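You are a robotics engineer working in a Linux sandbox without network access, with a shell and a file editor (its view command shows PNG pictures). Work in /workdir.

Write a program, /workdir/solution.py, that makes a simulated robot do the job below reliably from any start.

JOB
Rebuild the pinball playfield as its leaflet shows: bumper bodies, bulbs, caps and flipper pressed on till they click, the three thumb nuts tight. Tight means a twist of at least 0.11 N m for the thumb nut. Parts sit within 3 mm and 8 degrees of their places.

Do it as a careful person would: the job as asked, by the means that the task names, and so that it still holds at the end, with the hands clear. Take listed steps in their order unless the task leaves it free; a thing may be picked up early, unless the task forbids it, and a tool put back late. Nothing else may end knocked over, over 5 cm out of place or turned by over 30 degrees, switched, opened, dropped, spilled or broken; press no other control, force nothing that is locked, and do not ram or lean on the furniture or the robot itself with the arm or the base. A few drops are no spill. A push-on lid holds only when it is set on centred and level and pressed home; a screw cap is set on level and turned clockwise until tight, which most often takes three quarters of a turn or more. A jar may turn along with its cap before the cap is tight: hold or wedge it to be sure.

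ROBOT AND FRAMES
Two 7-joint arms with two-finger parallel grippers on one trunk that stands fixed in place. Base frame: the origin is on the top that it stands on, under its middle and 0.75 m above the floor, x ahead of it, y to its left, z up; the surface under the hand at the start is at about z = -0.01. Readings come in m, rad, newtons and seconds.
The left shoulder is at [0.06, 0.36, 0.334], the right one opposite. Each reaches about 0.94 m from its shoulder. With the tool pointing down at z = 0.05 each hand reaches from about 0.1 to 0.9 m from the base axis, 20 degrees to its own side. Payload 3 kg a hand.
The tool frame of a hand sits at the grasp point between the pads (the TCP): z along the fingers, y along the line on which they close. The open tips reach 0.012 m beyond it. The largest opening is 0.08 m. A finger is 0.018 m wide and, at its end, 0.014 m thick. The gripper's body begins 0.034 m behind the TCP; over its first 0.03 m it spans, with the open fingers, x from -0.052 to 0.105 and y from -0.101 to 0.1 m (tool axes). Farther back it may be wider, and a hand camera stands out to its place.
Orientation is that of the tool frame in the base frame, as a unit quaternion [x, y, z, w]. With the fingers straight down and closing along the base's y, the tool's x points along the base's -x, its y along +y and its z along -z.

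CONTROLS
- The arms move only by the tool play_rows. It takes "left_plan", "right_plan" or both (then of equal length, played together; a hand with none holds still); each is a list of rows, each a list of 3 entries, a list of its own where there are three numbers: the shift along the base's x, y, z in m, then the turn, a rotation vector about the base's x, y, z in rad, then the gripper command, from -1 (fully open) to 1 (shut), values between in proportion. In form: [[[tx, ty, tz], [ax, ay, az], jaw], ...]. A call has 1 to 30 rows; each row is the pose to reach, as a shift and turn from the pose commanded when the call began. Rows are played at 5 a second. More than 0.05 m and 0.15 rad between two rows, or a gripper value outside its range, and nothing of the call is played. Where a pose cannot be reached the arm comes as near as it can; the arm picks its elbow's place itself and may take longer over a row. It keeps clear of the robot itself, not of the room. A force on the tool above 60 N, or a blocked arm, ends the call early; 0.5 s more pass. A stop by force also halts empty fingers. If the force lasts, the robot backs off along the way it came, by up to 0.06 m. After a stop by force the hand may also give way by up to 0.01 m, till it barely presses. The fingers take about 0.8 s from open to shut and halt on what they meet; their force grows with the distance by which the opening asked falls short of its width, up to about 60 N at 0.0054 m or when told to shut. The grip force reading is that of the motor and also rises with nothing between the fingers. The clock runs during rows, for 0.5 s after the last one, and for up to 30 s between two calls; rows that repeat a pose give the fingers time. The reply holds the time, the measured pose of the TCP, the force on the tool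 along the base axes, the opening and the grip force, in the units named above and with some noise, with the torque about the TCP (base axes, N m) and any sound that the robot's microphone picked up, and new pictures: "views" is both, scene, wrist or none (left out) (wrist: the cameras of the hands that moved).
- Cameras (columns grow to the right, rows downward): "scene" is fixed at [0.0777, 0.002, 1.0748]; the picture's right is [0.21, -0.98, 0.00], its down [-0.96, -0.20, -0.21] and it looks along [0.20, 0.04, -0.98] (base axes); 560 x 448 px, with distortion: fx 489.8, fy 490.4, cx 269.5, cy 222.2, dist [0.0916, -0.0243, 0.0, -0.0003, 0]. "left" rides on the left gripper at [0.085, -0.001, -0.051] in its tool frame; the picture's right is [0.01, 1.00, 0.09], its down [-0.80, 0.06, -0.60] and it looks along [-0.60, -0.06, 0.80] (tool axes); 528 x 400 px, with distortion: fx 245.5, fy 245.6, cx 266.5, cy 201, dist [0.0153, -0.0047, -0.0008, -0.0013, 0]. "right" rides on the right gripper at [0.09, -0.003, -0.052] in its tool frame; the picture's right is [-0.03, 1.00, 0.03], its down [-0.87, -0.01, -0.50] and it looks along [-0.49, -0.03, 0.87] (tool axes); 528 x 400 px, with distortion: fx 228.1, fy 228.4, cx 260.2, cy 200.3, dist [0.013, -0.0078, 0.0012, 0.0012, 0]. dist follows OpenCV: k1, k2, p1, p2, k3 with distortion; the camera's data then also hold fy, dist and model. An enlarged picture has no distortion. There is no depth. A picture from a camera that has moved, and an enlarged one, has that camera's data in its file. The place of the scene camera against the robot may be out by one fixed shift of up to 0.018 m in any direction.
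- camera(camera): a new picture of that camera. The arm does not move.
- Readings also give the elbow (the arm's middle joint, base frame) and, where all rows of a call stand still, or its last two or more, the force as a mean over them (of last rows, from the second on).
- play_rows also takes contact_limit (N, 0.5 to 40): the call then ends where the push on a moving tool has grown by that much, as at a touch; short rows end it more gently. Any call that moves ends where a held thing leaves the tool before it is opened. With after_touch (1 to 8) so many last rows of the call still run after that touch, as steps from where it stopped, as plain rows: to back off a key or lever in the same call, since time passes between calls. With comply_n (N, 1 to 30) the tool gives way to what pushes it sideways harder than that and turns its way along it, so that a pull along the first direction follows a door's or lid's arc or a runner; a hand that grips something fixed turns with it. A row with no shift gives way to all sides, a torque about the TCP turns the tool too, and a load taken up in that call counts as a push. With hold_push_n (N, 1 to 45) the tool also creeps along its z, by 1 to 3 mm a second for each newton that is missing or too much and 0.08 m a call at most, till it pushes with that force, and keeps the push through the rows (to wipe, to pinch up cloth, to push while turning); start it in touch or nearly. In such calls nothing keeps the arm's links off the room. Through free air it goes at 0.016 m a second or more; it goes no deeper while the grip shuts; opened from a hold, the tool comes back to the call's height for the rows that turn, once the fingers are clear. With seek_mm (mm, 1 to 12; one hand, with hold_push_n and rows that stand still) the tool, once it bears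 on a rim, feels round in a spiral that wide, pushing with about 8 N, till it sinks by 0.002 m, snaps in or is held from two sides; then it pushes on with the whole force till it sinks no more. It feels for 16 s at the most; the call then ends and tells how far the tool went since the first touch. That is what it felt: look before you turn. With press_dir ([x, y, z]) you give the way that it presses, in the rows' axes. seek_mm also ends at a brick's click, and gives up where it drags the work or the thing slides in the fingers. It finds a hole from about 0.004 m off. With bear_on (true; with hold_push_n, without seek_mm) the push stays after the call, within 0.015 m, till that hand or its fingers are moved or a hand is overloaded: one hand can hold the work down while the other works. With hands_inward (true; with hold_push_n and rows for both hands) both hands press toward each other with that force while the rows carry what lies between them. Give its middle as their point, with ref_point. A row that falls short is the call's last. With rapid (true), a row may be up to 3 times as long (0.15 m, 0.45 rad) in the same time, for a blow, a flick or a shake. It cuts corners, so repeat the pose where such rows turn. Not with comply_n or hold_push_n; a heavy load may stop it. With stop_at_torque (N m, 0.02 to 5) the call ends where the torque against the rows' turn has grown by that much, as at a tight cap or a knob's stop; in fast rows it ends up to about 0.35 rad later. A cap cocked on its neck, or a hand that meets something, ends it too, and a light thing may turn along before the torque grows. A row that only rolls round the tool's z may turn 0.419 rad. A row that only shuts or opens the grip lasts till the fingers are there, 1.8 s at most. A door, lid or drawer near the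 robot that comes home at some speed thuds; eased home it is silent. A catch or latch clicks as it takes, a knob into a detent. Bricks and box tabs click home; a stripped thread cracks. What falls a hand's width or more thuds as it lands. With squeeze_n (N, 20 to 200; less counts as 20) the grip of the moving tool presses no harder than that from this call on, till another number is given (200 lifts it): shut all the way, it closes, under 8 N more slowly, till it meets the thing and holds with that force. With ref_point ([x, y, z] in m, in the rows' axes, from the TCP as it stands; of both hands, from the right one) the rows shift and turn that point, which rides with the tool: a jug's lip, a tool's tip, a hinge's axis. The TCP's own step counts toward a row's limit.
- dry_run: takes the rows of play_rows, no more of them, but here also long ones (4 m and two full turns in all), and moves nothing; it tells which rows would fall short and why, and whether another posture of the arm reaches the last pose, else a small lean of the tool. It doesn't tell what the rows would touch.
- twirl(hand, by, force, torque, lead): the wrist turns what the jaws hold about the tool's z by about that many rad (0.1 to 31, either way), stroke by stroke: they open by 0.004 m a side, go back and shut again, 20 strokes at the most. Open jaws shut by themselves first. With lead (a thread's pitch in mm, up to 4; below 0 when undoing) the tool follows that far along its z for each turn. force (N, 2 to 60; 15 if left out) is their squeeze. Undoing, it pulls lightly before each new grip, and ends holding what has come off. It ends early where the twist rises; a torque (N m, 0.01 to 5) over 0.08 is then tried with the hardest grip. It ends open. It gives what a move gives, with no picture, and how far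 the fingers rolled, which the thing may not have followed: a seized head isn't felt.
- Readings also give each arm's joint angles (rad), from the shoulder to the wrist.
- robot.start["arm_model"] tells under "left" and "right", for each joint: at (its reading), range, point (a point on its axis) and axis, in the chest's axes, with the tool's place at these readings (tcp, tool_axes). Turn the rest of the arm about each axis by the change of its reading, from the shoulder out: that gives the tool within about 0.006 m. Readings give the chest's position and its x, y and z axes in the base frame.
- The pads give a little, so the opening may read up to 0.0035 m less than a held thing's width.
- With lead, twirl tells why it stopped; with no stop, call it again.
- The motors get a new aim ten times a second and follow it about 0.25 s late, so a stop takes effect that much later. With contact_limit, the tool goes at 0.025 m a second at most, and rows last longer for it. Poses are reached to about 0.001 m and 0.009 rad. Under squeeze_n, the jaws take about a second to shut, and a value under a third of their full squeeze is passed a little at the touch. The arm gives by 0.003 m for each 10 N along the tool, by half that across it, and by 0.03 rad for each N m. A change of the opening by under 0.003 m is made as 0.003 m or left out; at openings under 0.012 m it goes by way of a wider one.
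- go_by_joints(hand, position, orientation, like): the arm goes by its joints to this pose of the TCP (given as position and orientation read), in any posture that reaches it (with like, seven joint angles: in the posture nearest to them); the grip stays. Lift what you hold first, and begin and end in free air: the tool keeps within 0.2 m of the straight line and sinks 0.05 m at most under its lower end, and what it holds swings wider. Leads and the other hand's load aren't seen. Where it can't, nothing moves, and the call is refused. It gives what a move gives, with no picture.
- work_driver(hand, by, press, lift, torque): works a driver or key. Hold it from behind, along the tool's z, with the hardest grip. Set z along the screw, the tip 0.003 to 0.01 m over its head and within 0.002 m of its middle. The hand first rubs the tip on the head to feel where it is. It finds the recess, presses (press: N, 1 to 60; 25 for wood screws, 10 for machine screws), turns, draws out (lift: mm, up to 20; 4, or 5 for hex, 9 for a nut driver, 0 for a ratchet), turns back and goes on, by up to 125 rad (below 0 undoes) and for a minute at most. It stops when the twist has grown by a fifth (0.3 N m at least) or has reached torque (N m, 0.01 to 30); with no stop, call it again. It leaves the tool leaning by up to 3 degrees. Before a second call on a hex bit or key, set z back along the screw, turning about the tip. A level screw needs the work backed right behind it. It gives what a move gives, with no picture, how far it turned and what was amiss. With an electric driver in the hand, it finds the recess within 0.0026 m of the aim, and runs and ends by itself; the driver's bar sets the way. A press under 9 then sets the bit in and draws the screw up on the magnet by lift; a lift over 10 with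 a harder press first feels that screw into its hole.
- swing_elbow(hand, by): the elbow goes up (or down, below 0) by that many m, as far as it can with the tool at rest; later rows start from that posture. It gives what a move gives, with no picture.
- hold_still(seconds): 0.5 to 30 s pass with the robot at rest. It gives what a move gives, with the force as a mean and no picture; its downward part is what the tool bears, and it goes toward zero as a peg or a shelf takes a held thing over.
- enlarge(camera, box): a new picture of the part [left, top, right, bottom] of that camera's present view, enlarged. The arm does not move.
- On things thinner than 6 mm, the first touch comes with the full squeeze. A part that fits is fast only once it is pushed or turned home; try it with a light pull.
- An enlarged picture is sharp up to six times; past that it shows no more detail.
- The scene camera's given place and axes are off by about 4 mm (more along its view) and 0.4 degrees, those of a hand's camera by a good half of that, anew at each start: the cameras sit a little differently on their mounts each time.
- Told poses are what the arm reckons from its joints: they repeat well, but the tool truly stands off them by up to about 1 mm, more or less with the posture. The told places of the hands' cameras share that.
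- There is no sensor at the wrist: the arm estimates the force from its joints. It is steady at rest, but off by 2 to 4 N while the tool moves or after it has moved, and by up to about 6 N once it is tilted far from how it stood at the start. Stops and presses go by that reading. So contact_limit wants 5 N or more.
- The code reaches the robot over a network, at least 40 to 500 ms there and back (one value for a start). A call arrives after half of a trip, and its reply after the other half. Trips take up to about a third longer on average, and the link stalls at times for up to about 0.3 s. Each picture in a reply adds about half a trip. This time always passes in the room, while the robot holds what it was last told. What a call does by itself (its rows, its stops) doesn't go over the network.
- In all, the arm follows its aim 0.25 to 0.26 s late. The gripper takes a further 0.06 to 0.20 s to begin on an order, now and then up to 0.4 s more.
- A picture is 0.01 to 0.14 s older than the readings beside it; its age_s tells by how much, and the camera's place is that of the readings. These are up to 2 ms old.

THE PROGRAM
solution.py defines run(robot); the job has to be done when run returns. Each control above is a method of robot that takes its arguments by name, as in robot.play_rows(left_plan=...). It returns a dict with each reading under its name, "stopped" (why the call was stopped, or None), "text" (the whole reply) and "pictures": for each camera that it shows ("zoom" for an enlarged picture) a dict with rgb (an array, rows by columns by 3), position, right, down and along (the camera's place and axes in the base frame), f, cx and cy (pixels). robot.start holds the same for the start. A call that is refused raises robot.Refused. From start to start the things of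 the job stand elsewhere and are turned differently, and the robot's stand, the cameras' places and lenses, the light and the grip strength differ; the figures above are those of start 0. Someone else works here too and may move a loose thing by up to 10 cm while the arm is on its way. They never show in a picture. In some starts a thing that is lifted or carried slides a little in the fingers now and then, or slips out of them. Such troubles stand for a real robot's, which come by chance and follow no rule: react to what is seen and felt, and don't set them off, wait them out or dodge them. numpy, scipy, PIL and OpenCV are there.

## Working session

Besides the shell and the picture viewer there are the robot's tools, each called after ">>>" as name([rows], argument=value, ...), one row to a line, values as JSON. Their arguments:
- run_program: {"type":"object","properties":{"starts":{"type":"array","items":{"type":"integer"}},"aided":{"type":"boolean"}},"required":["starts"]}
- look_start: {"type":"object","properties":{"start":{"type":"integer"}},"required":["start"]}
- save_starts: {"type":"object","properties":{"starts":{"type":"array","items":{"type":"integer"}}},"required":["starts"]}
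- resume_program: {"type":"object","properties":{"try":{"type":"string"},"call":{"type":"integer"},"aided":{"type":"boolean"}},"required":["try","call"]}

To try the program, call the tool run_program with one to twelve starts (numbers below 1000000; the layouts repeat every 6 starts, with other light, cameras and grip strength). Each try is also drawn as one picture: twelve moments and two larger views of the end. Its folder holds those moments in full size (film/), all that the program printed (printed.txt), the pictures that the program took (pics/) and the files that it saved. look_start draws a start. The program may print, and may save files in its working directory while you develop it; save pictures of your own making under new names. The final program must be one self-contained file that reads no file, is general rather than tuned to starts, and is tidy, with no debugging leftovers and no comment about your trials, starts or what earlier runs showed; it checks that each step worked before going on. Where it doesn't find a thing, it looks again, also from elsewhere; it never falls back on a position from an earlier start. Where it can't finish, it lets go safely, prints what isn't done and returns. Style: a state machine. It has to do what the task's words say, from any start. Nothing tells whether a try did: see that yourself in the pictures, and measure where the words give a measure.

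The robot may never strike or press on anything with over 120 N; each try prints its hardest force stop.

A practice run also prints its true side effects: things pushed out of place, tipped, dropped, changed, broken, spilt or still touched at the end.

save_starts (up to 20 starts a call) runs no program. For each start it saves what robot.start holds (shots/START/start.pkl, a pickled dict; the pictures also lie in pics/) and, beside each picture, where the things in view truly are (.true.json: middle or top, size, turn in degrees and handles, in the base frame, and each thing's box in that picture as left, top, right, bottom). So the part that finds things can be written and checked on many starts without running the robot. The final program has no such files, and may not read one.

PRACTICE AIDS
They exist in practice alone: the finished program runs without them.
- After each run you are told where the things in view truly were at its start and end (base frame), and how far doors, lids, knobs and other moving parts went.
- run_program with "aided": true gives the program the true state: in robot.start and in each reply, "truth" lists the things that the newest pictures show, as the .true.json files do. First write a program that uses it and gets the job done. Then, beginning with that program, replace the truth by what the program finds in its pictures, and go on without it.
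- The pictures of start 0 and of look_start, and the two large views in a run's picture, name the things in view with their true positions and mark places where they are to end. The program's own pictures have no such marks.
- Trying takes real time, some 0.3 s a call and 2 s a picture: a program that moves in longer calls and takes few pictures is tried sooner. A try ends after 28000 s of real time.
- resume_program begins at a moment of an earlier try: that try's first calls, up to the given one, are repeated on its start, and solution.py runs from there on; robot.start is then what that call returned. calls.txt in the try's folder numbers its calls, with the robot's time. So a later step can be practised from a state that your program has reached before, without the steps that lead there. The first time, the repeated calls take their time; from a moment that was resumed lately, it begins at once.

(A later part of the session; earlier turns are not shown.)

```bash
cd /workdir && cat src/g_job.py
```

```text
# ---------------------------------------------------------------------------
# The state machine: each state is a method that returns the next state
# ---------------------------------------------------------------------------

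ON_TABLE = (5, 5, 0.7, 0.5, 0.5, 8)         # spreads for fit_shape
NEAR_ZONES = ((-240, 170), (-250, -20), (-150, -190), (80, -190), (270, -110), (260, 70))
FAR_ZONES = ((0, 0), (0, 140), (-400, 150), (-400, -60), (-300, -220), (0, -260), (230, -260), (430, -120),
             (430, 100))
TRIES = 6


class Job:
    def __init__(self, robot):
        self.arms = self.left, self.right = Arm(robot, "left"), Arm(robot, "right")
        self.arm = None             # the arm at work; the other one is parked
        self.scene = None
        self.steps = list(LEAFLET_STEPS)
        self.tries = 0
        self.plan = None
        self.in_hand = None         # the held part's pose in the tool frame
        self.goal = None            # where the held part is to go, as seen from close by

    @property
    def step(self):
        return self.steps[0]

    @property
    def kind(self):
        return KINDS[self.step.name]

    def run(self):
        state = self.find_playfield
        while state:
            try:
                state = state()
            except Trouble as trouble:
                print(f"{state.__name__}: {trouble}")
                self.tries += 1
                state = self.report if state == self.finish else self.recover if self.tries < TRIES else self.finish

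    # Moving about

    def travel(self, goal):
        arm = self.arm
        if self.scene is None:
            path = [frame for a, b in itertools.pairwise([arm.tool] + arm.arc(arm.tool, goal, 8)) for frame in line(a, b)]
        elif self.in_hand is None:
            path = self.scene.route(arm, goal)
        else:
            path = self.scene.route(arm, goal, self.plan.part, apply(self.in_hand, self.plan.part.shape.corners))
        arm.play(path)
        self.check_grip()
        if norm(arm.tool[:3, 3] - goal[:3, 3]) > 15 or norm(turn_between(arm.tool, goal)) > 0.1:
            raise Trouble(f"the {arm.name} hand did not arrive ({arm.stopped})")

    def park(self):
        arm = self.arm
        self.travel(arm.from_polar((420, 25 * arm.side, 360, 20 * arm.side, 0, 0, 0)))
        if abs(arm.joints[2]) > 0.6:
            natural = (-np.radians(25 * arm.side), -0.3, 0, 2.4, 0, 1.0, np.radians(-25 * arm.side))
            arm.call("go_by_joints", hand=arm.name, position=(arm.tool[:3, 3] / 1000).tolist(), like=list(natural),
                     orientation=Rotation.from_matrix(arm.tool[:3, :3]).as_quat().tolist())

    def use(self, arm):
        if self.arm not in (None, arm):
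            self.park()
        self.arm = arm

    def view_from_above(self, point, distance, again=0):
        """Bring a camera over a point; with again, from another side. Tells whether it could."""
        options = []
        for arm, roll, tilt in itertools.product(self.arms, range(-135, 136, 45), (12, -15)):
            tool = arm.aimed(point, distance, roll, tilt)
            if tool[2, 3] > self.scene.cruise + TIP:
                swing = abs(arm.side * roll - arm.to_polar(arm.tool)[3])
                cost = arm.strain(tool) + 3 * self.scene.terrain().tightness(arm, pose(z=-15) @ tool, 80)
                options.append((cost + abs(swing - 90 * again) / 100 + 2 * (arm is not self.arm) + (tilt < 0), arm, tool))
        for cost, arm, tool in sorted(options, key=lambda option: option[0])[:6]:
            if cost < np.inf:
                self.use(arm)
                if arm.can_follow(arm.arc(self.scene.above(arm.tool), tool, 6)):
                    arm.set_opening(80)
                    self.travel(tool)
                    return True
        return False

    # Finding things

    def best_fit(self, shape, view, guesses, reach, spread, but=None):
        blockers = self.arm.fingers() + (self.scene.blockers(but) if self.scene else [])
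        fits = [fit_shape(shape, [view], frame, spread, max(1.5, shape.radius / 20), blockers)
                for frame in search_shape(shape, view, guesses, reach, blockers)]
        return max(fits, key=lambda fit: fit.support, default=Fit(guesses[0], 0.0))

    def find_playfield(self):
        for self.arm in self.arms:
            self.arm.move(pose(min(0, 470 - self.arm.tool[0, 3]), 0, max(0, 380 - self.arm.tool[2, 3])) @ self.arm.tool)
        self.arm = self.left
        shape = Shape(*playfield())
        for arm, x, y in ((self.right, 400, 20), (self.right, 400, -160), (self.left, 400, 180), (self.left, 500, 0)):
            self.use(arm)
            self.travel(arm.aimed((x, y, 30), 400, 75, 5))
            view = arm.look((x, y, 30), 230)
            guesses = [pose(x, y, z, yaw) for z in (5, 30, 55) for yaw in range(0, 360, 5)]
            fit = self.best_fit(shape, view, guesses, 140, (10, 10, 30, 0.5, 0.5, 5))
            if fit.support > 0.6:
                self.scene = Scene(fit.pose, 1.0, self.arms)
                return self.measure_playfield
        raise Trouble("the playfield is not in sight")

    def measure_playfield(self):
        """One picture can't tell size from distance: a second one from elsewhere does."""
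        arm, board = self.arm, self.scene.board
        eye = apply(arm.tool, arm.mount[:3, 3])
        self.travel(arm.aimed(board.pose[:3, 3], 340, 75, -20))
        view = arm.look(board.pose[:3, 3], 150)
        options = []
        for scale in np.arange(0.85, 1.16, 0.03):
            guess = pose(*((scale - 1) * (board.pose[:3, 3] - eye))) @ board.pose
            fit = fit_shape(Shape(*playfield(), scale), [view], guess, (3, 3, 3, 0.5, 0.5, 0.5), 6, arm.fingers())
            options.append((fit.support - norm(fit.pose[:3, 3] - guess[:3, 3]) / 20, scale, fit))
        _, scale, fit = max(options, key=lambda option: option[0])
        if fit.support < 0.6:
            raise Trouble("the playfield was not seen a second time")
        self.scene = Scene(pose(*fit.pose[:3, 3], yaw_of(fit.pose)), scale, self.arms)
        return self.find_leaflet

    def find_leaflet(self):
        scene = self.scene
        shape = Shape(LEAFLET, (), scene.scale)
        behind = scene.on_board((0, 200, -BOARD_HEIGHT))
        guesses = [behind @ pose(yaw=yaw) for yaw in range(-15, 16, 5)]
        for roll in (90, 60, 120):
            self.travel(self.arm.aimed(behind[:3, 3], 470, roll, -20))
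            view = self.arm.look(behind[:3, 3], 1000)
            fit = self.best_fit(shape, view, guesses, 100, (30, 30, 1, 0.3, 0.3, 5))
            if fit.support > 0.4:
                scene.things.append(Thing("leaflet", shape, fit.pose))
                return self.calibrate
        raise Trouble("the leaflet, which the hands have to keep clear of, was not found")

    def calibrate(self):
        """Solve for both cameras' mounts and the playfield's pose and size, from views all round it."""
        scene, board = self.scene, self.scene.board
        corners = scene.scale * rect(200, 160, 0)
        seen = []
        for arm in (self.arm, *(other for other in self.arms if other is not self.arm)):
            self.use(arm)
            for distance, roll, tilt in ((260, 130, -25), (200, 70, 0), (350, 10, 15), (250, -40, -25), (220, -110, 5)):
                tool = arm.aimed(board.pose[:3, 3], distance, roll, tilt)
                if arm.strain(tool) + scene.terrain().tightness(arm, pose(z=-15) @ tool, 80) > 8:
                    continue
                self.travel(tool)
                view = arm.look(board.pose[:3, 3], 125)
                fit = fit_shape(board.shape, [view], board.pose, (9, 9, 9, 2, 2, 2), 9, arm.fingers())
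                fit = fit_shape(board.shape, [view], fit.pose, (9, 9, 9, 2, 2, 2), 2, arm.fingers())
                if fit.support > 0.6:
                    seen.append((arm, camera_pose(view.picture), apply(inv(view.camera) @ fit.pose, corners)))

        def unpack(x):
            mounts = {arm: twist(six * (1, 1, 1, 1e-3, 1e-3, 1e-3)) for arm, six in zip(self.arms, (x[5:11], x[11:]))}
            return pose(*x[:3]) @ board.pose @ pose(yaw=x[3]), 1 + x[4] / 100, mounts

        def misfit(x):
            frame, size, mounts = unpack(x)
            gaps = [apply(camera @ mounts[arm], size * local) - apply(frame, size * corners) for arm, camera, local in seen]
            return np.r_[np.ravel(gaps), x[5:] / 10]

        if any(sum(arm is other for other, _, _ in seen) < 3 for arm in self.arms):
            raise Trouble("too few views of the playfield to calibrate the cameras")
        solution = least_squares(misfit, np.zeros(17), loss="soft_l1", f_scale=0.5)
        frame, size, mounts = unpack(solution.x)
        for arm in self.arms:
            arm.correction = mounts[arm]
        self.scene = Scene(frame, scene.scale * size, self.arms)
        self.scene.things += scene.named("leaflet")
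        return self.find_tray

    def find_tray(self):
        scene = self.scene
        shape = Shape(TRAY, (), scene.scale)
        for again, zone in itertools.product((0, 1), NEAR_ZONES[::-1]):
            spot = scene.on_board((*zone, -BOARD_HEIGHT))
            if self.view_from_above(spot[:3, 3], 340, again):
                guesses = [spot @ pose(yaw=yaw) for yaw in range(0, 360, 5)]
                view = self.arm.look(spot[:3, 3], 170)
                fit = self.best_fit(shape, view, guesses, 90, (10, 10, 0.3, 0.1, 0.1, 5))
                if fit.support > 0.4:
                    scene.things.append(Thing("tray", shape, pose(*fit.pose[:2, 3], scene.table, yaw_of(fit.pose))))
                    self.look_in_tray()
                    return self.survey
        raise Trouble("the tray was not found")

    def look_in_tray(self):
        scene = self.scene
        for name, colour in scene.missing():
            for slot in TRAY_SLOTS.get(name, ()):
                frame = scene.on_board(slot, scene.named("tray")[0].pose)
                if all(norm(thing.pose[:3, 3] - frame[:3, 3]) > 10 for thing in scene.named(name)):
                    turns = (0, 180) if KINDS[name].period == 360 else (0,)
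                    self.identify({(name, colour): [frame @ pose(yaw=turn) for turn in turns]}, 5, (3, 3, 1, 1, 1, 1))

    def lying_poses(self, name, point):
        """The poses in which a part may lie with its middle over a point of its support."""
        shape, period = self.scene.shapes[name], KINDS[name].period
        rests = [pose()]
        if name == "shield":
            rests += [pose(z=10 * self.scene.scale), pose(z=5 * self.scene.scale)]
        yaws = (0,) if period == ROUND else range(0, period, 6)
        start = yaw_of(self.scene.board.pose)
        return [pose(*point, start + yaw) @ rest @ pose(*-shape.centre[:2]) for rest in rests for yaw in yaws]

    def identify(self, guesses, reach, spread=None):
        """Look closely at a place, and note the sort of part, out of those guessed, that lies there."""
        scene = self.scene
        shapes = {sort: scene.shapes[sort[0]] for sort in guesses}
        sort = max(shapes, key=lambda s: shapes[s].radius)
        view = self.arm.look(apply(guesses[sort][0], shapes[sort].centre), 1.2 * shapes[sort].radius + reach + 4)
        fits = {}
        for sort, shape in shapes.items():
            loose = (5, 5, 6, 8, 8, 8) if sort[0] == "shield" else ON_TABLE
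            fits[sort] = self.best_fit(shape, view, guesses[sort], reach, spread or loose)
        (name, colour), fit = max(fits.items(), key=lambda item: item[1].support)
        part = Thing(name, scene.shapes[name], fit.pose, colour, loose=True)
        if (fit.support > 0.55 and colour_share(view, part.shape, part.pose, colour) > 0.15
                and all(norm(part.centre - other.centre) > 8 for other in scene.named(name))):
            scene.things.append(part)

    def look_over(self, point):
        """Search the table round a point for the parts that are missing."""
        scene, arm = self.scene, self.arm
        view = arm.look(point, 160)
        for colour in dict.fromkeys(colour for _, colour in scene.missing()):
            shape = next(scene.shapes[name] for name, other in scene.missing() if other == colour)
            looks = 0
            for pixel in colour_blobs(view, colour, min(shape.radius, 25) * view.pixels_per_mm(point)):
                sorts = [sort for sort in scene.missing() if sort[1] == colour]
                spot = view.on_level(pixel, scene.table + 0.7 * shape.top)
                if (sorts and looks < 6 and norm(spot - point) < 230
                        and not hidden(spot[None], view.eye, arm.fingers() + scene.blockers())[0]):
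                    looks += 1
                    ground = (*spot[:2], scene.table)
                    self.identify({sort: self.lying_poses(sort[0], ground) for sort in sorts}, 8 + 0.4 * shape.radius)

    def search(self, zones, wanted, again=0):
        spots = [self.scene.on_board((*zone, -BOARD_HEIGHT))[:3, 3] for zone in zones]
        while spots and wanted():
            spots.sort(key=lambda spot: -norm(spot[:2] - self.arm.tool[:2, 3]))
            spot = spots.pop()
            if self.view_from_above(spot, 330, again):
                self.look_over(spot)

    def survey(self):
        self.search(NEAR_ZONES, self.scene.missing)
        return self.choose

    def find_part(self):
        def wanted():
            return not self.scene.spares(self.step)

        for again in (0, 1):
            if wanted() and self.step.name in TRAY_SLOTS:
                if self.view_from_above(self.scene.named("tray")[0].centre, 300, again):
                    self.look_in_tray()
            self.search(NEAR_ZONES, wanted, again)
            self.search(FAR_ZONES, wanted, again)
        if wanted():
            print(f"no {self.step.colour} {self.step.name} was found")
            return self.finish
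        return self.choose

    # Taking a part

    def choose(self):
        if not self.steps:
            return self.finish
        if not self.scene.spares(self.step):
            return self.find_part
        planner = Planner(self.scene, self.step, self.arm)
        for plan in itertools.islice(planner.plans(), 60):
            self.use(plan.arm)
            if planner.in_reach(plan):
                self.plan = plan
                return self.approach
        raise Trouble(f"no hand can take the {self.step.name}")

    def approach(self):
        """Come down over the part, looking at it twice on the way: it may have been moved."""
        scene, arm, plan, part = self.scene, self.arm, self.plan, self.plan.part
        spread = (3, 3, 4, 4, 4, 5) if part.name == "shield" else (3, 3, 1, 0.7, 0.7, 0.01 if self.unturned else 5)
        arm.set_opening(plan.opening)
        self.travel(scene.above(part.pose @ plan.hold))
        views = []
        for last in (False, True):
            views.append(arm.look(part.centre, 1.2 * part.shape.radius + 8))
            fit = self.best_fit(part.shape, views[-1], [part.pose], 5, spread, part)
            if fit.support < 0.45:
                return self.look_again
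            if norm(fit.pose[:3, 3] - part.pose[:3, 3]) > 4:
                part.pose = fit.pose
                raise Trouble(f"the {part.name} is not where it was")
            if last:
                fit = fit_shape(part.shape, views, fit.pose, spread, 1.5, arm.fingers() + scene.blockers(part))
            part.pose = fit.pose
            tool = part.pose @ plan.hold
            over = apply(part.pose, part.shape.corners)[:, 2].max() - (tool[2, 3] - TIP) + (3 if last else 10)
            if not arm.move(pose(z=over) @ tool, 15.0):
                raise Trouble(f"the hand met something over the {part.name}")
        return self.grip

    @property
    def unturned(self):
        return self.kind.period == ROUND or self.step.name == "ring"

    def look_again(self):
        part = self.plan.part
        self.scene.things.remove(part)
        spot = np.r_[part.centre[:2], self.scene.table]
        if self.view_from_above(spot, 330):
            self.look_over(spot)
        raise Trouble(f"the {part.name} had left its place")

    def grip(self):
        arm, plan, part = self.arm, self.plan, self.plan.part
        tool = part.pose @ plan.hold
        if not arm.move(tool, 5.0, contact_limit=9) and arm.tool[2, 3] > tool[2, 3] + 2:
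            raise Trouble(f"the fingers met something beside the {part.name}")
        arm.set_opening(0)
        arm.stay(2, squeeze_n=200)
        self.in_hand = inv(arm.tool) @ part.pose
        self.in_hand[1, 3] = inv(plan.hold)[1, 3]
        self.check_grip()
        arm.rise(8 - min(0.0, part.shape.corners[:, 2].min()), 8.0)
        self.check_grip()
        return self.carry

    def check_grip(self):
        if self.in_hand is not None and self.arm.width < min(self.plan.width - 5, 0.6 * self.plan.width):
            self.in_hand = None
            self.scene.things.remove(self.plan.part)
            raise Slipped(f"the {self.step.name} is not between the fingers")

    def carry(self):
        self.travel(self.scene.above(self.plan.goal @ self.plan.hold, self.plan.load))
        self.see_held_part()
        return self.align if self.plan.mounts else self.set_down

    def see_held_part(self):
        """Measure how the part sits between the fingers."""
        arm, part = self.arm, self.plan.part
        view = arm.look(apply(arm.tool @ self.in_hand, part.shape.centre), 1.15 * part.shape.radius + 7)
        view = View(view.picture, inv(arm.tool) @ view.camera)
        fingers = [(shape, inv(arm.tool) @ frame) for shape, frame in arm.fingers() + self.scene.blockers(part)]
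        spread = (1.5, 0.5, 0.5, 1, 3, 0.01 if self.kind.period == ROUND else 3)
        starts = [self.in_hand] + [pose(x) @ self.in_hand for x in (-2, 2)]
        fit = max((fit_shape(part.shape, [view], start, spread, 1.2, fingers, self.in_hand) for start in starts),
                  key=lambda f: f.support)
        if fit.support > 0.4:
            self.in_hand = fit.pose
        part.pose = arm.tool @ self.in_hand

    def set_down(self):
        arm, tool = self.arm, self.plan.goal @ inv(self.in_hand)
        arm.move(pose(z=15) @ tool, 15.0)
        arm.move(pose(z=-3) @ tool, 2.0, contact_limit=6)
        self.check_grip()
        self.let_go()
        self.plan.part.pose = self.plan.goal
        return self.choose

    def let_go(self):
        arm = self.arm
        self.ease_off()
        arm.set_opening(max(self.plan.width + 5, 14))
        arm.stay(2)
        self.in_hand = None
        arm.rise(25, 12.0)

    def ease_off(self):
        """Take back a push, so that the hand doesn't spring forward when it opens."""
        for _ in range(3):
            if self.arm.force[2] > 5:
                self.arm.rise(0.3 * (self.arm.force[2] - 1), 5.0)

    # Mounting it

    def gap(self):
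        """How far the held part is above its seat."""
        return (self.arm.tool @ self.in_hand)[2, 3] - self.goal[2, 3]

    def see_seat(self):
        """Measure where the seat is from here: this cancels the errors of the arm and the camera."""
        scene, arm = self.scene, self.arm
        view = arm.look(scene.on_board((*self.step.seat[:2], 0))[:3, 3], 95)
        blockers = arm.fingers() + scene.blockers(scene.board)
        fit = fit_shape(scene.board.shape, [view], scene.board.pose, (1, 1, 1, 0.15, 0.15, 0.3), 2, blockers)
        if fit.support < 0.45:
            raise Trouble("the playfield is not where it was")
        self.goal = fit.pose @ inv(scene.board.pose) @ self.plan.goal

    def lower_to(self, height, stride, **options):
        done = self.arm.move(pose(z=height) @ self.goal @ inv(self.in_hand), stride, **options)
        self.check_grip()
        return done

    def align(self):
        entry = self.kind.entry * self.scene.scale
        self.goal = self.plan.goal
        if not (self.lower_to(entry + 20, 15.0) and self.lower_to(entry + 8, 4.0, contact_limit=8)):
            raise Trouble("the hand met something over the seat")
        self.see_held_part()
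        self.see_seat()
        for height in (4, 2):
            self.lower_to(entry + height, 2.0)
        return self.start_thread if self.step.name == "nut" else self.insert

    def insert(self):
        arm = self.arm
        arm.clicks = 0
        self.lower_to(-2, 3.0, contact_limit=8)
        arm.stay(8, hold_push_n=12)
        for _ in range(2):
            if self.gap() > (4 if self.kind.clicks else 2) and not arm.clicks:
                arm.stay(8, hold_push_n=20, seek_mm=3)
        self.check_grip()
        if self.gap() > (4 if self.kind.clicks else 2) and not arm.clicks:
            raise Trouble(f"the {self.step.name} stopped {self.gap():.0f} mm above its seat")
        return self.press if self.kind.clicks else self.release

    def press(self):
        for force in (30, 45):
            if not self.arm.clicks:
                self.arm.stay(8, hold_push_n=force)
        if not self.arm.clicks:
            raise Trouble(f"the {self.step.name} did not click")
        return self.release

    def start_thread(self):
        self.lower_to(0, 1.5, contact_limit=6)
        self.arm.stay(4, hold_push_n=5)
        return self.tighten

    def tighten(self):
        arm = self.arm
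        self.in_hand = None
        for _ in range(4):
            arm.call("twirl", hand=arm.name, by=24, force=20, torque=0.16, lead=1.0)
            if "twist" in str(arm.stopped):
                arm.set_opening(arm.width)
                arm.rise(25, 12.0)
                return self.verify
        raise Trouble("the nut did not come tight")

    def release(self):
        self.let_go()
        return self.verify

    def verify(self):
        part = self.plan.part
        view = self.arm.look(apply(self.goal, part.shape.centre), 1.2 * part.shape.radius + 8)
        fit = self.best_fit(part.shape, view, [self.goal], 3, (0.5, 0.5, 3, 2, 2, 0.01 if self.unturned else 3), part)
        part.pose, part.loose = self.plan.goal, False
        self.steps.pop(0)
        self.tries = 0
        return self.choose

    # Trouble and the end

    def recover(self):
        if self.scene is None or not self.scene.named("tray"):
            self.scene = None
            return self.find_playfield
        self.ease_off()
        if self.in_hand is not None:
            self.arm.rise(self.kind.entry * self.scene.scale + 10, 6.0)
            return self.carry
        self.arm.move(self.scene.above(self.arm.tool), 20.0)
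        return self.choose

    def finish(self):
        if self.in_hand is not None:
            self.let_go()
        self.park()
        return self.report

    def report(self):
        for step in self.steps:
            print(f"not done: {step}")


def run(robot):
    Job(robot).run()
```

>>> run_program(starts=[0,1,2,3,4,5])

```text
start 0: the program ran to its end; ended at 159 s after 128 calls; force stops 0; side effects: none; picture: runs/009_start0/film.png
truly, at the start (base frame, m): bumper skirt middle [0.358, 0.244, -0.003], turned -80.0 degrees; bumper ring middle [0.52, -0.174, 0.023], turned -93.0 degrees; bumper skirt middle [0.3, 0.359, -0.003], turned -139.0 degrees; bumper ring middle [0.515, -0.26, 0.023], turned -93.0 degrees; green post middle [0.169, 0.181, 0.003], turned 95.0 degrees; green post middle [0.249, 0.134, 0.003], turned 88.0 degrees; green post middle [0.207, 0.061, 0.003], turned 57.0 degrees; slingshot shield middle [0.365, -0.18, 0.002], turned -93.0 degrees; purple target middle [0.444, -0.256, 0.017], turned -93.0 degrees; red bumper body middle [0.451, 0.198, 0.009], turned 68.0 degrees; white bulb middle [0.45, -0.146, 0.012], turned 87.0 degrees; red bumper cap middle [0.539, 0.195, 0.001], turned 77.0 degrees; blue bumper body middle [0.442, 0.298, 0.009], turned 66.0 degrees; white bulb middle [0.447, -0.189, 0.012], turned 87.0 degrees; blue bumper cap middle [0.632, 0.329, 0.001], turned 63.0 degrees; thumb nut middle [0.17, -0.008, -0.003], turned 115.0 degrees
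truly, at the end (base frame, m): bumper skirt middle [0.358, 0.244, -0.003], turned -80.0 degrees; bumper ring middle [0.52, -0.174, 0.023], turned -93.0 degrees; bumper skirt middle [0.3, 0.359, -0.003], turned -139.0 degrees; bumper ring middle [0.515, -0.26, 0.023], turned -93.0 degrees; green post middle [0.169, 0.181, 0.003], turned 95.0 degrees; green post middle [0.249, 0.134, 0.003], turned 88.0 degrees; green post middle [0.207, 0.061, 0.003], turned 57.0 degrees; slingshot shield middle [0.365, -0.18, 0.002], turned -93.0 degrees; purple target middle [0.444, -0.256, 0.017], turned -93.0 degrees; red bumper body middle [0.451, 0.198, 0.009], turned 68.0 degrees; white bulb middle [0.45, -0.146, 0.012], turned 87.0 degrees; red bumper cap middle [0.539, 0.195, 0.001], turned 77.0 degrees; blue bumper body middle [0.442, 0.298, 0.009], turned 66.0 degrees; white bulb middle [0.447, -0.189, 0.012], turned 87.0 degrees; blue bumper cap middle [0.632, 0.329, 0.001], turned 63.0 degrees; thumb nut middle [0.17, -0.008, -0.003], turned 115.0 degrees
calls 128 t 157.6 cpu 27

start 1: the program ran to its end; ended at 126 s after 111 calls; force stops 0; side effects: none; picture: runs/009_start1/film.png
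truly, at the start (base frame, m): bumper skirt middle [0.349, 0.254, 0.0], turned -78.0 degrees; bumper ring middle [0.488, -0.178, 0.025], turned -93.0 degrees; bumper skirt middle [0.305, 0.343, 0.0], turned -111.0 degrees; bumper ring middle [0.483, -0.261, 0.025], turned -93.0 degrees; green post middle [0.232, 0.308, 0.006], turned 70.0 degrees; green post middle [0.207, 0.205, 0.006], turned 93.0 degrees; green post middle [0.145, 0.066, 0.006], turned 121.0 degrees; slingshot shield middle [0.313, -0.135, 0.002], turned -102.0 degrees; purple target middle [0.414, -0.257, 0.02], turned -93.0 degrees; red bumper body middle [0.427, 0.22, 0.012], turned 106.0 degrees; white bulb middle [0.42, -0.15, 0.015], turned 87.0 degrees; red bumper cap middle [0.517, 0.236, 0.004], turned 82.0 degrees; blue bumper body middle [0.434, 0.335, 0.012], turned 74.0 degrees; white bulb middle [0.417, -0.192, 0.015], turned 87.0 degrees; blue bumper cap middle [0.587, 0.342, 0.004], turned 87.0 degrees; thumb nut middle [0.246, -0.013, 0.0], turned 123.0 degrees
truly, at the end (base frame, m): bumper skirt middle [0.349, 0.254, 0.0], turned -78.0 degrees; bumper ring middle [0.488, -0.178, 0.025], turned -93.0 degrees; bumper skirt middle [0.305, 0.343, 0.0], turned -111.0 degrees; bumper ring middle [0.483, -0.261, 0.025], turned -93.0 degrees; green post middle [0.232, 0.308, 0.006], turned 70.0 degrees; green post middle [0.207, 0.205, 0.006], turned 93.0 degrees; green post middle [0.145, 0.066, 0.006], turned 121.0 degrees; slingshot shield middle [0.313, -0.135, 0.002], turned -102.0 degrees; red bumper body middle [0.427, 0.22, 0.012], turned 106.0 degrees; red bumper cap middle [0.517, 0.236, 0.004], turned 82.0 degrees; blue bumper body middle [0.434, 0.335, 0.012], turned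 74.0 degrees; blue bumper cap middle [0.587, 0.342, 0.004], turned 87.0 degrees; thumb nut middle [0.246, -0.013, 0.0], turned 123.0 degrees; thumb nut middle [0.129, 0.004, 0.0], turned 51.0 degrees; thumb nut middle [0.204, -0.123, 0.0], turned 102.0 degrees; white flipper middle [0.337, -0.313, 0.004], turned -26.0 degrees
calls 111 t 124.8 cpu 23

start 2: the program ran to its end; ended at 140 s after 116 calls; force stops 0; side effects: none; picture: runs/009_start2/film.png
truly, at the start (base frame, m): bumper skirt middle [0.267, 0.252, 0.006], turned -59.0 degrees; bumper ring middle [0.534, -0.114, 0.034], turned -79.0 degrees; bumper skirt middle [0.188, 0.357, 0.006], turned -146.0 degrees; bumper ring middle [0.551, -0.206, 0.034], turned -79.0 degrees; green post middle [0.152, 0.214, 0.012], turned 69.0 degrees; green post middle [0.184, 0.076, 0.012], turned 74.0 degrees; green post middle [0.141, 0.115, 0.012], turned 96.0 degrees; slingshot shield middle [0.37, -0.163, 0.011], turned -76.0 degrees; purple target middle [0.474, -0.221, 0.028], turned -79.0 degrees; red bumper body middle [0.355, 0.27, 0.019], turned 117.0 degrees; white bulb middle [0.452, -0.102, 0.022], turned 101.0 degrees; red bumper cap middle [0.444, 0.297, 0.01], turned 95.0 degrees; blue bumper body middle [0.339, 0.378, 0.019], turned 91.0 degrees; white bulb middle [0.461, -0.149, 0.022], turned 101.0 degrees; blue bumper cap middle [0.443, 0.428, 0.01], turned 77.0 degrees; thumb nut middle [0.233, -0.085, 0.005], turned 126.0 degrees
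truly, at the end (base frame, m): bumper skirt middle [0.267, 0.252, 0.006], turned -59.0 degrees; bumper ring middle [0.534, -0.114, 0.034], turned -79.0 degrees; bumper skirt middle [0.188, 0.357, 0.006], turned -146.0 degrees; bumper ring middle [0.551, -0.206, 0.034], turned -79.0 degrees; green post middle [0.152, 0.214, 0.012], turned 69.0 degrees; green post middle [0.184, 0.076, 0.012], turned 74.0 degrees; green post middle [0.141, 0.115, 0.012], turned 96.0 degrees; slingshot shield middle [0.37, -0.163, 0.011], turned -76.0 degrees; purple target middle [0.474, -0.221, 0.028], turned -79.0 degrees; red bumper body middle [0.355, 0.27, 0.019], turned 117.0 degrees; white bulb middle [0.452, -0.102, 0.022], turned 101.0 degrees; red bumper cap middle [0.444, 0.297, 0.01], turned 95.0 degrees; blue bumper body middle [0.339, 0.378, 0.019], turned 91.0 degrees; white bulb middle [0.461, -0.149, 0.022], turned 101.0 degrees; blue bumper cap middle [0.443, 0.428, 0.01], turned 77.0 degrees; thumb nut middle [0.233, -0.085, 0.005], turned 126.0 degrees
calls 116 t 138.6 cpu 26

start 3: the program ran to its end; ended at 155 s after 165 calls; force stops 0; side effects: none; picture: runs/009_start3/film.png
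truly, at the start (base frame, m): bumper skirt middle [0.384, 0.201, -0.001], turned -78.0 degrees; bumper ring middle [0.498, -0.227, 0.025], turned -100.0 degrees; bumper skirt middle [0.333, 0.341, -0.001], turned -123.0 degrees; bumper ring middle [0.483, -0.315, 0.025], turned -100.0 degrees; green post middle [0.237, 0.167, 0.005], turned 103.0 degrees; green post middle [0.233, 0.077, 0.005], turned 89.0 degrees; green post middle [0.273, 0.134, 0.005], turned 56.0 degrees; slingshot shield middle [0.339, -0.216, 0.004], turned -100.0 degrees; purple target middle [0.41, -0.302, 0.02], turned -100.0 degrees; red bumper body middle [0.484, 0.203, 0.011], turned 90.0 degrees; white bulb middle [0.429, -0.191, 0.014], turned 80.0 degrees; red bumper cap middle [0.563, 0.157, 0.003], turned 78.0 degrees; blue bumper body middle [0.498, 0.27, 0.011], turned 84.0 degrees; white bulb middle [0.422, -0.235, 0.014], turned 80.0 degrees; blue bumper cap middle [0.602, 0.299, 0.003], turned 105.0 degrees; thumb nut middle [0.188, 0.005, -0.001], turned 90.0 degrees
truly, at the end (base frame, m): bumper skirt middle [0.384, 0.201, -0.001], turned -78.0 degrees; bumper ring middle [0.498, -0.227, 0.025], turned -100.0 degrees; bumper skirt middle [0.333, 0.341, -0.001], turned -123.0 degrees; bumper ring middle [0.483, -0.315, 0.025], turned -100.0 degrees; green post middle [0.237, 0.167, 0.005], turned 103.0 degrees; green post middle [0.233, 0.077, 0.005], turned 89.0 degrees; green post middle [0.273, 0.134, 0.005], turned 56.0 degrees; red bumper body middle [0.484, 0.203, 0.011], turned 90.0 degrees; white bulb middle [0.429, -0.191, 0.014], turned 80.0 degrees; red bumper cap middle [0.563, 0.157, 0.003], turned 78.0 degrees; blue bumper body middle [0.498, 0.27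, 0.011], turned 84.0 degrees; blue bumper cap middle [0.602, 0.299, 0.003], turned 105.0 degrees; thumb nut middle [0.188, 0.005, -0.001], turned 90.0 degrees; thumb nut middle [0.275, -0.061, -0.001], turned 108.0 degrees; thumb nut middle [0.234, -0.19, -0.001], turned 75.0 degrees; leaflet middle [0.675, 0.007, 0.116], turned -100.0 degrees
calls 165 t 154.1 cpu 37

start 4: the program ran to its end; ended at 132 s after 118 calls; force stops 0; side effects: none; picture: runs/009_start4/film.png
truly, at the start (base frame, m): bumper skirt middle [0.331, 0.252, -0.002], turned -63.0 degrees; bumper ring middle [0.506, -0.158, 0.025], turned -91.0 degrees; bumper skirt middle [0.295, 0.397, -0.002], turned -126.0 degrees; bumper ring middle [0.504, -0.248, 0.025], turned -91.0 degrees; green post middle [0.235, 0.284, 0.004], turned 109.0 degrees; green post middle [0.219, 0.109, 0.004], turned 54.0 degrees; green post middle [0.146, 0.111, 0.004], turned 114.0 degrees; slingshot shield middle [0.344, -0.17, 0.003], turned -91.0 degrees; purple target middle [0.429, -0.246, 0.02], turned -91.0 degrees; red bumper body middle [0.415, 0.236, 0.011], turned 84.0 degrees; white bulb middle [0.432, -0.132, 0.014], turned 89.0 degrees; red bumper cap middle [0.491, 0.27, 0.003], turned 97.0 degrees; blue bumper body middle [0.43, 0.36, 0.011], turned 104.0 degrees; white bulb middle [0.431, -0.176, 0.014], turned 89.0 degrees; blue bumper cap middle [0.528, 0.384, 0.003], turned 108.0 degrees; thumb nut middle [0.198, -0.056, -0.002], turned 120.0 degrees
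truly, at the end (base frame, m): bumper skirt middle [0.331, 0.252, -0.002], turned -63.0 degrees; bumper ring middle [0.506, -0.158, 0.025], turned -91.0 degrees; bumper skirt middle [0.295, 0.397, -0.002], turned -126.0 degrees; bumper ring middle [0.504, -0.248, 0.025], turned -91.0 degrees; green post middle [0.235, 0.284, 0.004], turned 109.0 degrees; green post middle [0.219, 0.109, 0.004], turned 54.0 degrees; green post middle [0.146, 0.111, 0.004], turned 114.0 degrees; slingshot shield middle [0.344, -0.17, 0.003], turned -91.0 degrees; purple target middle [0.429, -0.246, 0.02], turned -91.0 degrees; red bumper body middle [0.415, 0.236, 0.011], turned 84.0 degrees; white bulb middle [0.432, -0.132, 0.014], turned 89.0 degrees; red bumper cap middle [0.491, 0.27, 0.003], turned 97.0 degrees; blue bumper body middle [0.43, 0.36, 0.011], turned 104.0 degrees; white bulb middle [0.431, -0.176, 0.014], turned 89.0 degrees; blue bumper cap middle [0.528, 0.384, 0.003], turned 108.0 degrees; thumb nut middle [0.198, -0.056, -0.002], turned 120.0 degrees
calls 118 t 131.1 cpu 28

start 5: the program ran to its end; ended at 193 s after 164 calls; force stops 0; side effects: none; picture: runs/009_start5/film.png
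truly, at the start (base frame, m): bumper skirt middle [0.339, 0.216, -0.002], turned -80.0 degrees; bumper ring middle [0.516, -0.202, 0.027], turned -94.0 degrees; bumper skirt middle [0.254, 0.333, -0.002], turned -112.0 degrees; bumper ring middle [0.509, -0.299, 0.027], turned -94.0 degrees; green post middle [0.202, 0.254, 0.004], turned 98.0 degrees; green post middle [0.176, 0.153, 0.004], turned 63.0 degrees; green post middle [0.231, 0.184, 0.004], turned 71.0 degrees; slingshot shield middle [0.302, -0.201, 0.002], turned -89.0 degrees; purple target middle [0.428, -0.293, 0.021], turned -94.0 degrees; red bumper body middle [0.444, 0.23, 0.011], turned 75.0 degrees; white bulb middle [0.437, -0.17, 0.014], turned 86.0 degrees; red bumper cap middle [0.525, 0.203, 0.003], turned 94.0 degrees; blue bumper body middle [0.448, 0.316, 0.011], turned 78.0 degrees; white bulb middle [0.434, -0.218, 0.014], turned 86.0 degrees; blue bumper cap middle [0.535, 0.319, 0.003], turned 89.0 degrees; thumb nut middle [0.262, -0.079, -0.003], turned 59.0 degrees
truly, at the end (base frame, m): bumper skirt middle [0.339, 0.216, -0.002], turned -80.0 degrees; bumper ring middle [0.516, -0.202, 0.027], turned -94.0 degrees; bumper skirt middle [0.254, 0.333, -0.002], turned -112.0 degrees; bumper ring middle [0.509, -0.299, 0.027], turned -94.0 degrees; green post middle [0.202, 0.254, 0.004], turned 98.0 degrees; green post middle [0.176, 0.153, 0.004], turned 63.0 degrees; green post middle [0.231, 0.184, 0.004], turned 71.0 degrees; slingshot shield middle [0.302, -0.201, 0.002], turned -89.0 degrees; purple target middle [0.428, -0.293, 0.021], turned -94.0 degrees; red bumper body middle [0.444, 0.23, 0.011], turned 75.0 degrees; white bulb middle [0.437, -0.17, 0.014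], turned 86.0 degrees; red bumper cap middle [0.525, 0.203, 0.003], turned 94.0 degrees; blue bumper body middle [0.448, 0.316, 0.011], turned 78.0 degrees; white bulb middle [0.434, -0.218, 0.014], turned 86.0 degrees; blue bumper cap middle [0.535, 0.319, 0.003], turned 89.0 degrees; thumb nut middle [0.262, -0.079, -0.003], turned 59.0 degrees
[13] find_leaflet: the leaflet, which the hands have to keep clear of, was not found
[26] find_leaflet: the leaflet, which the hands have to keep clear of, was not found
calls 164 t 192.8 cpu 44
```

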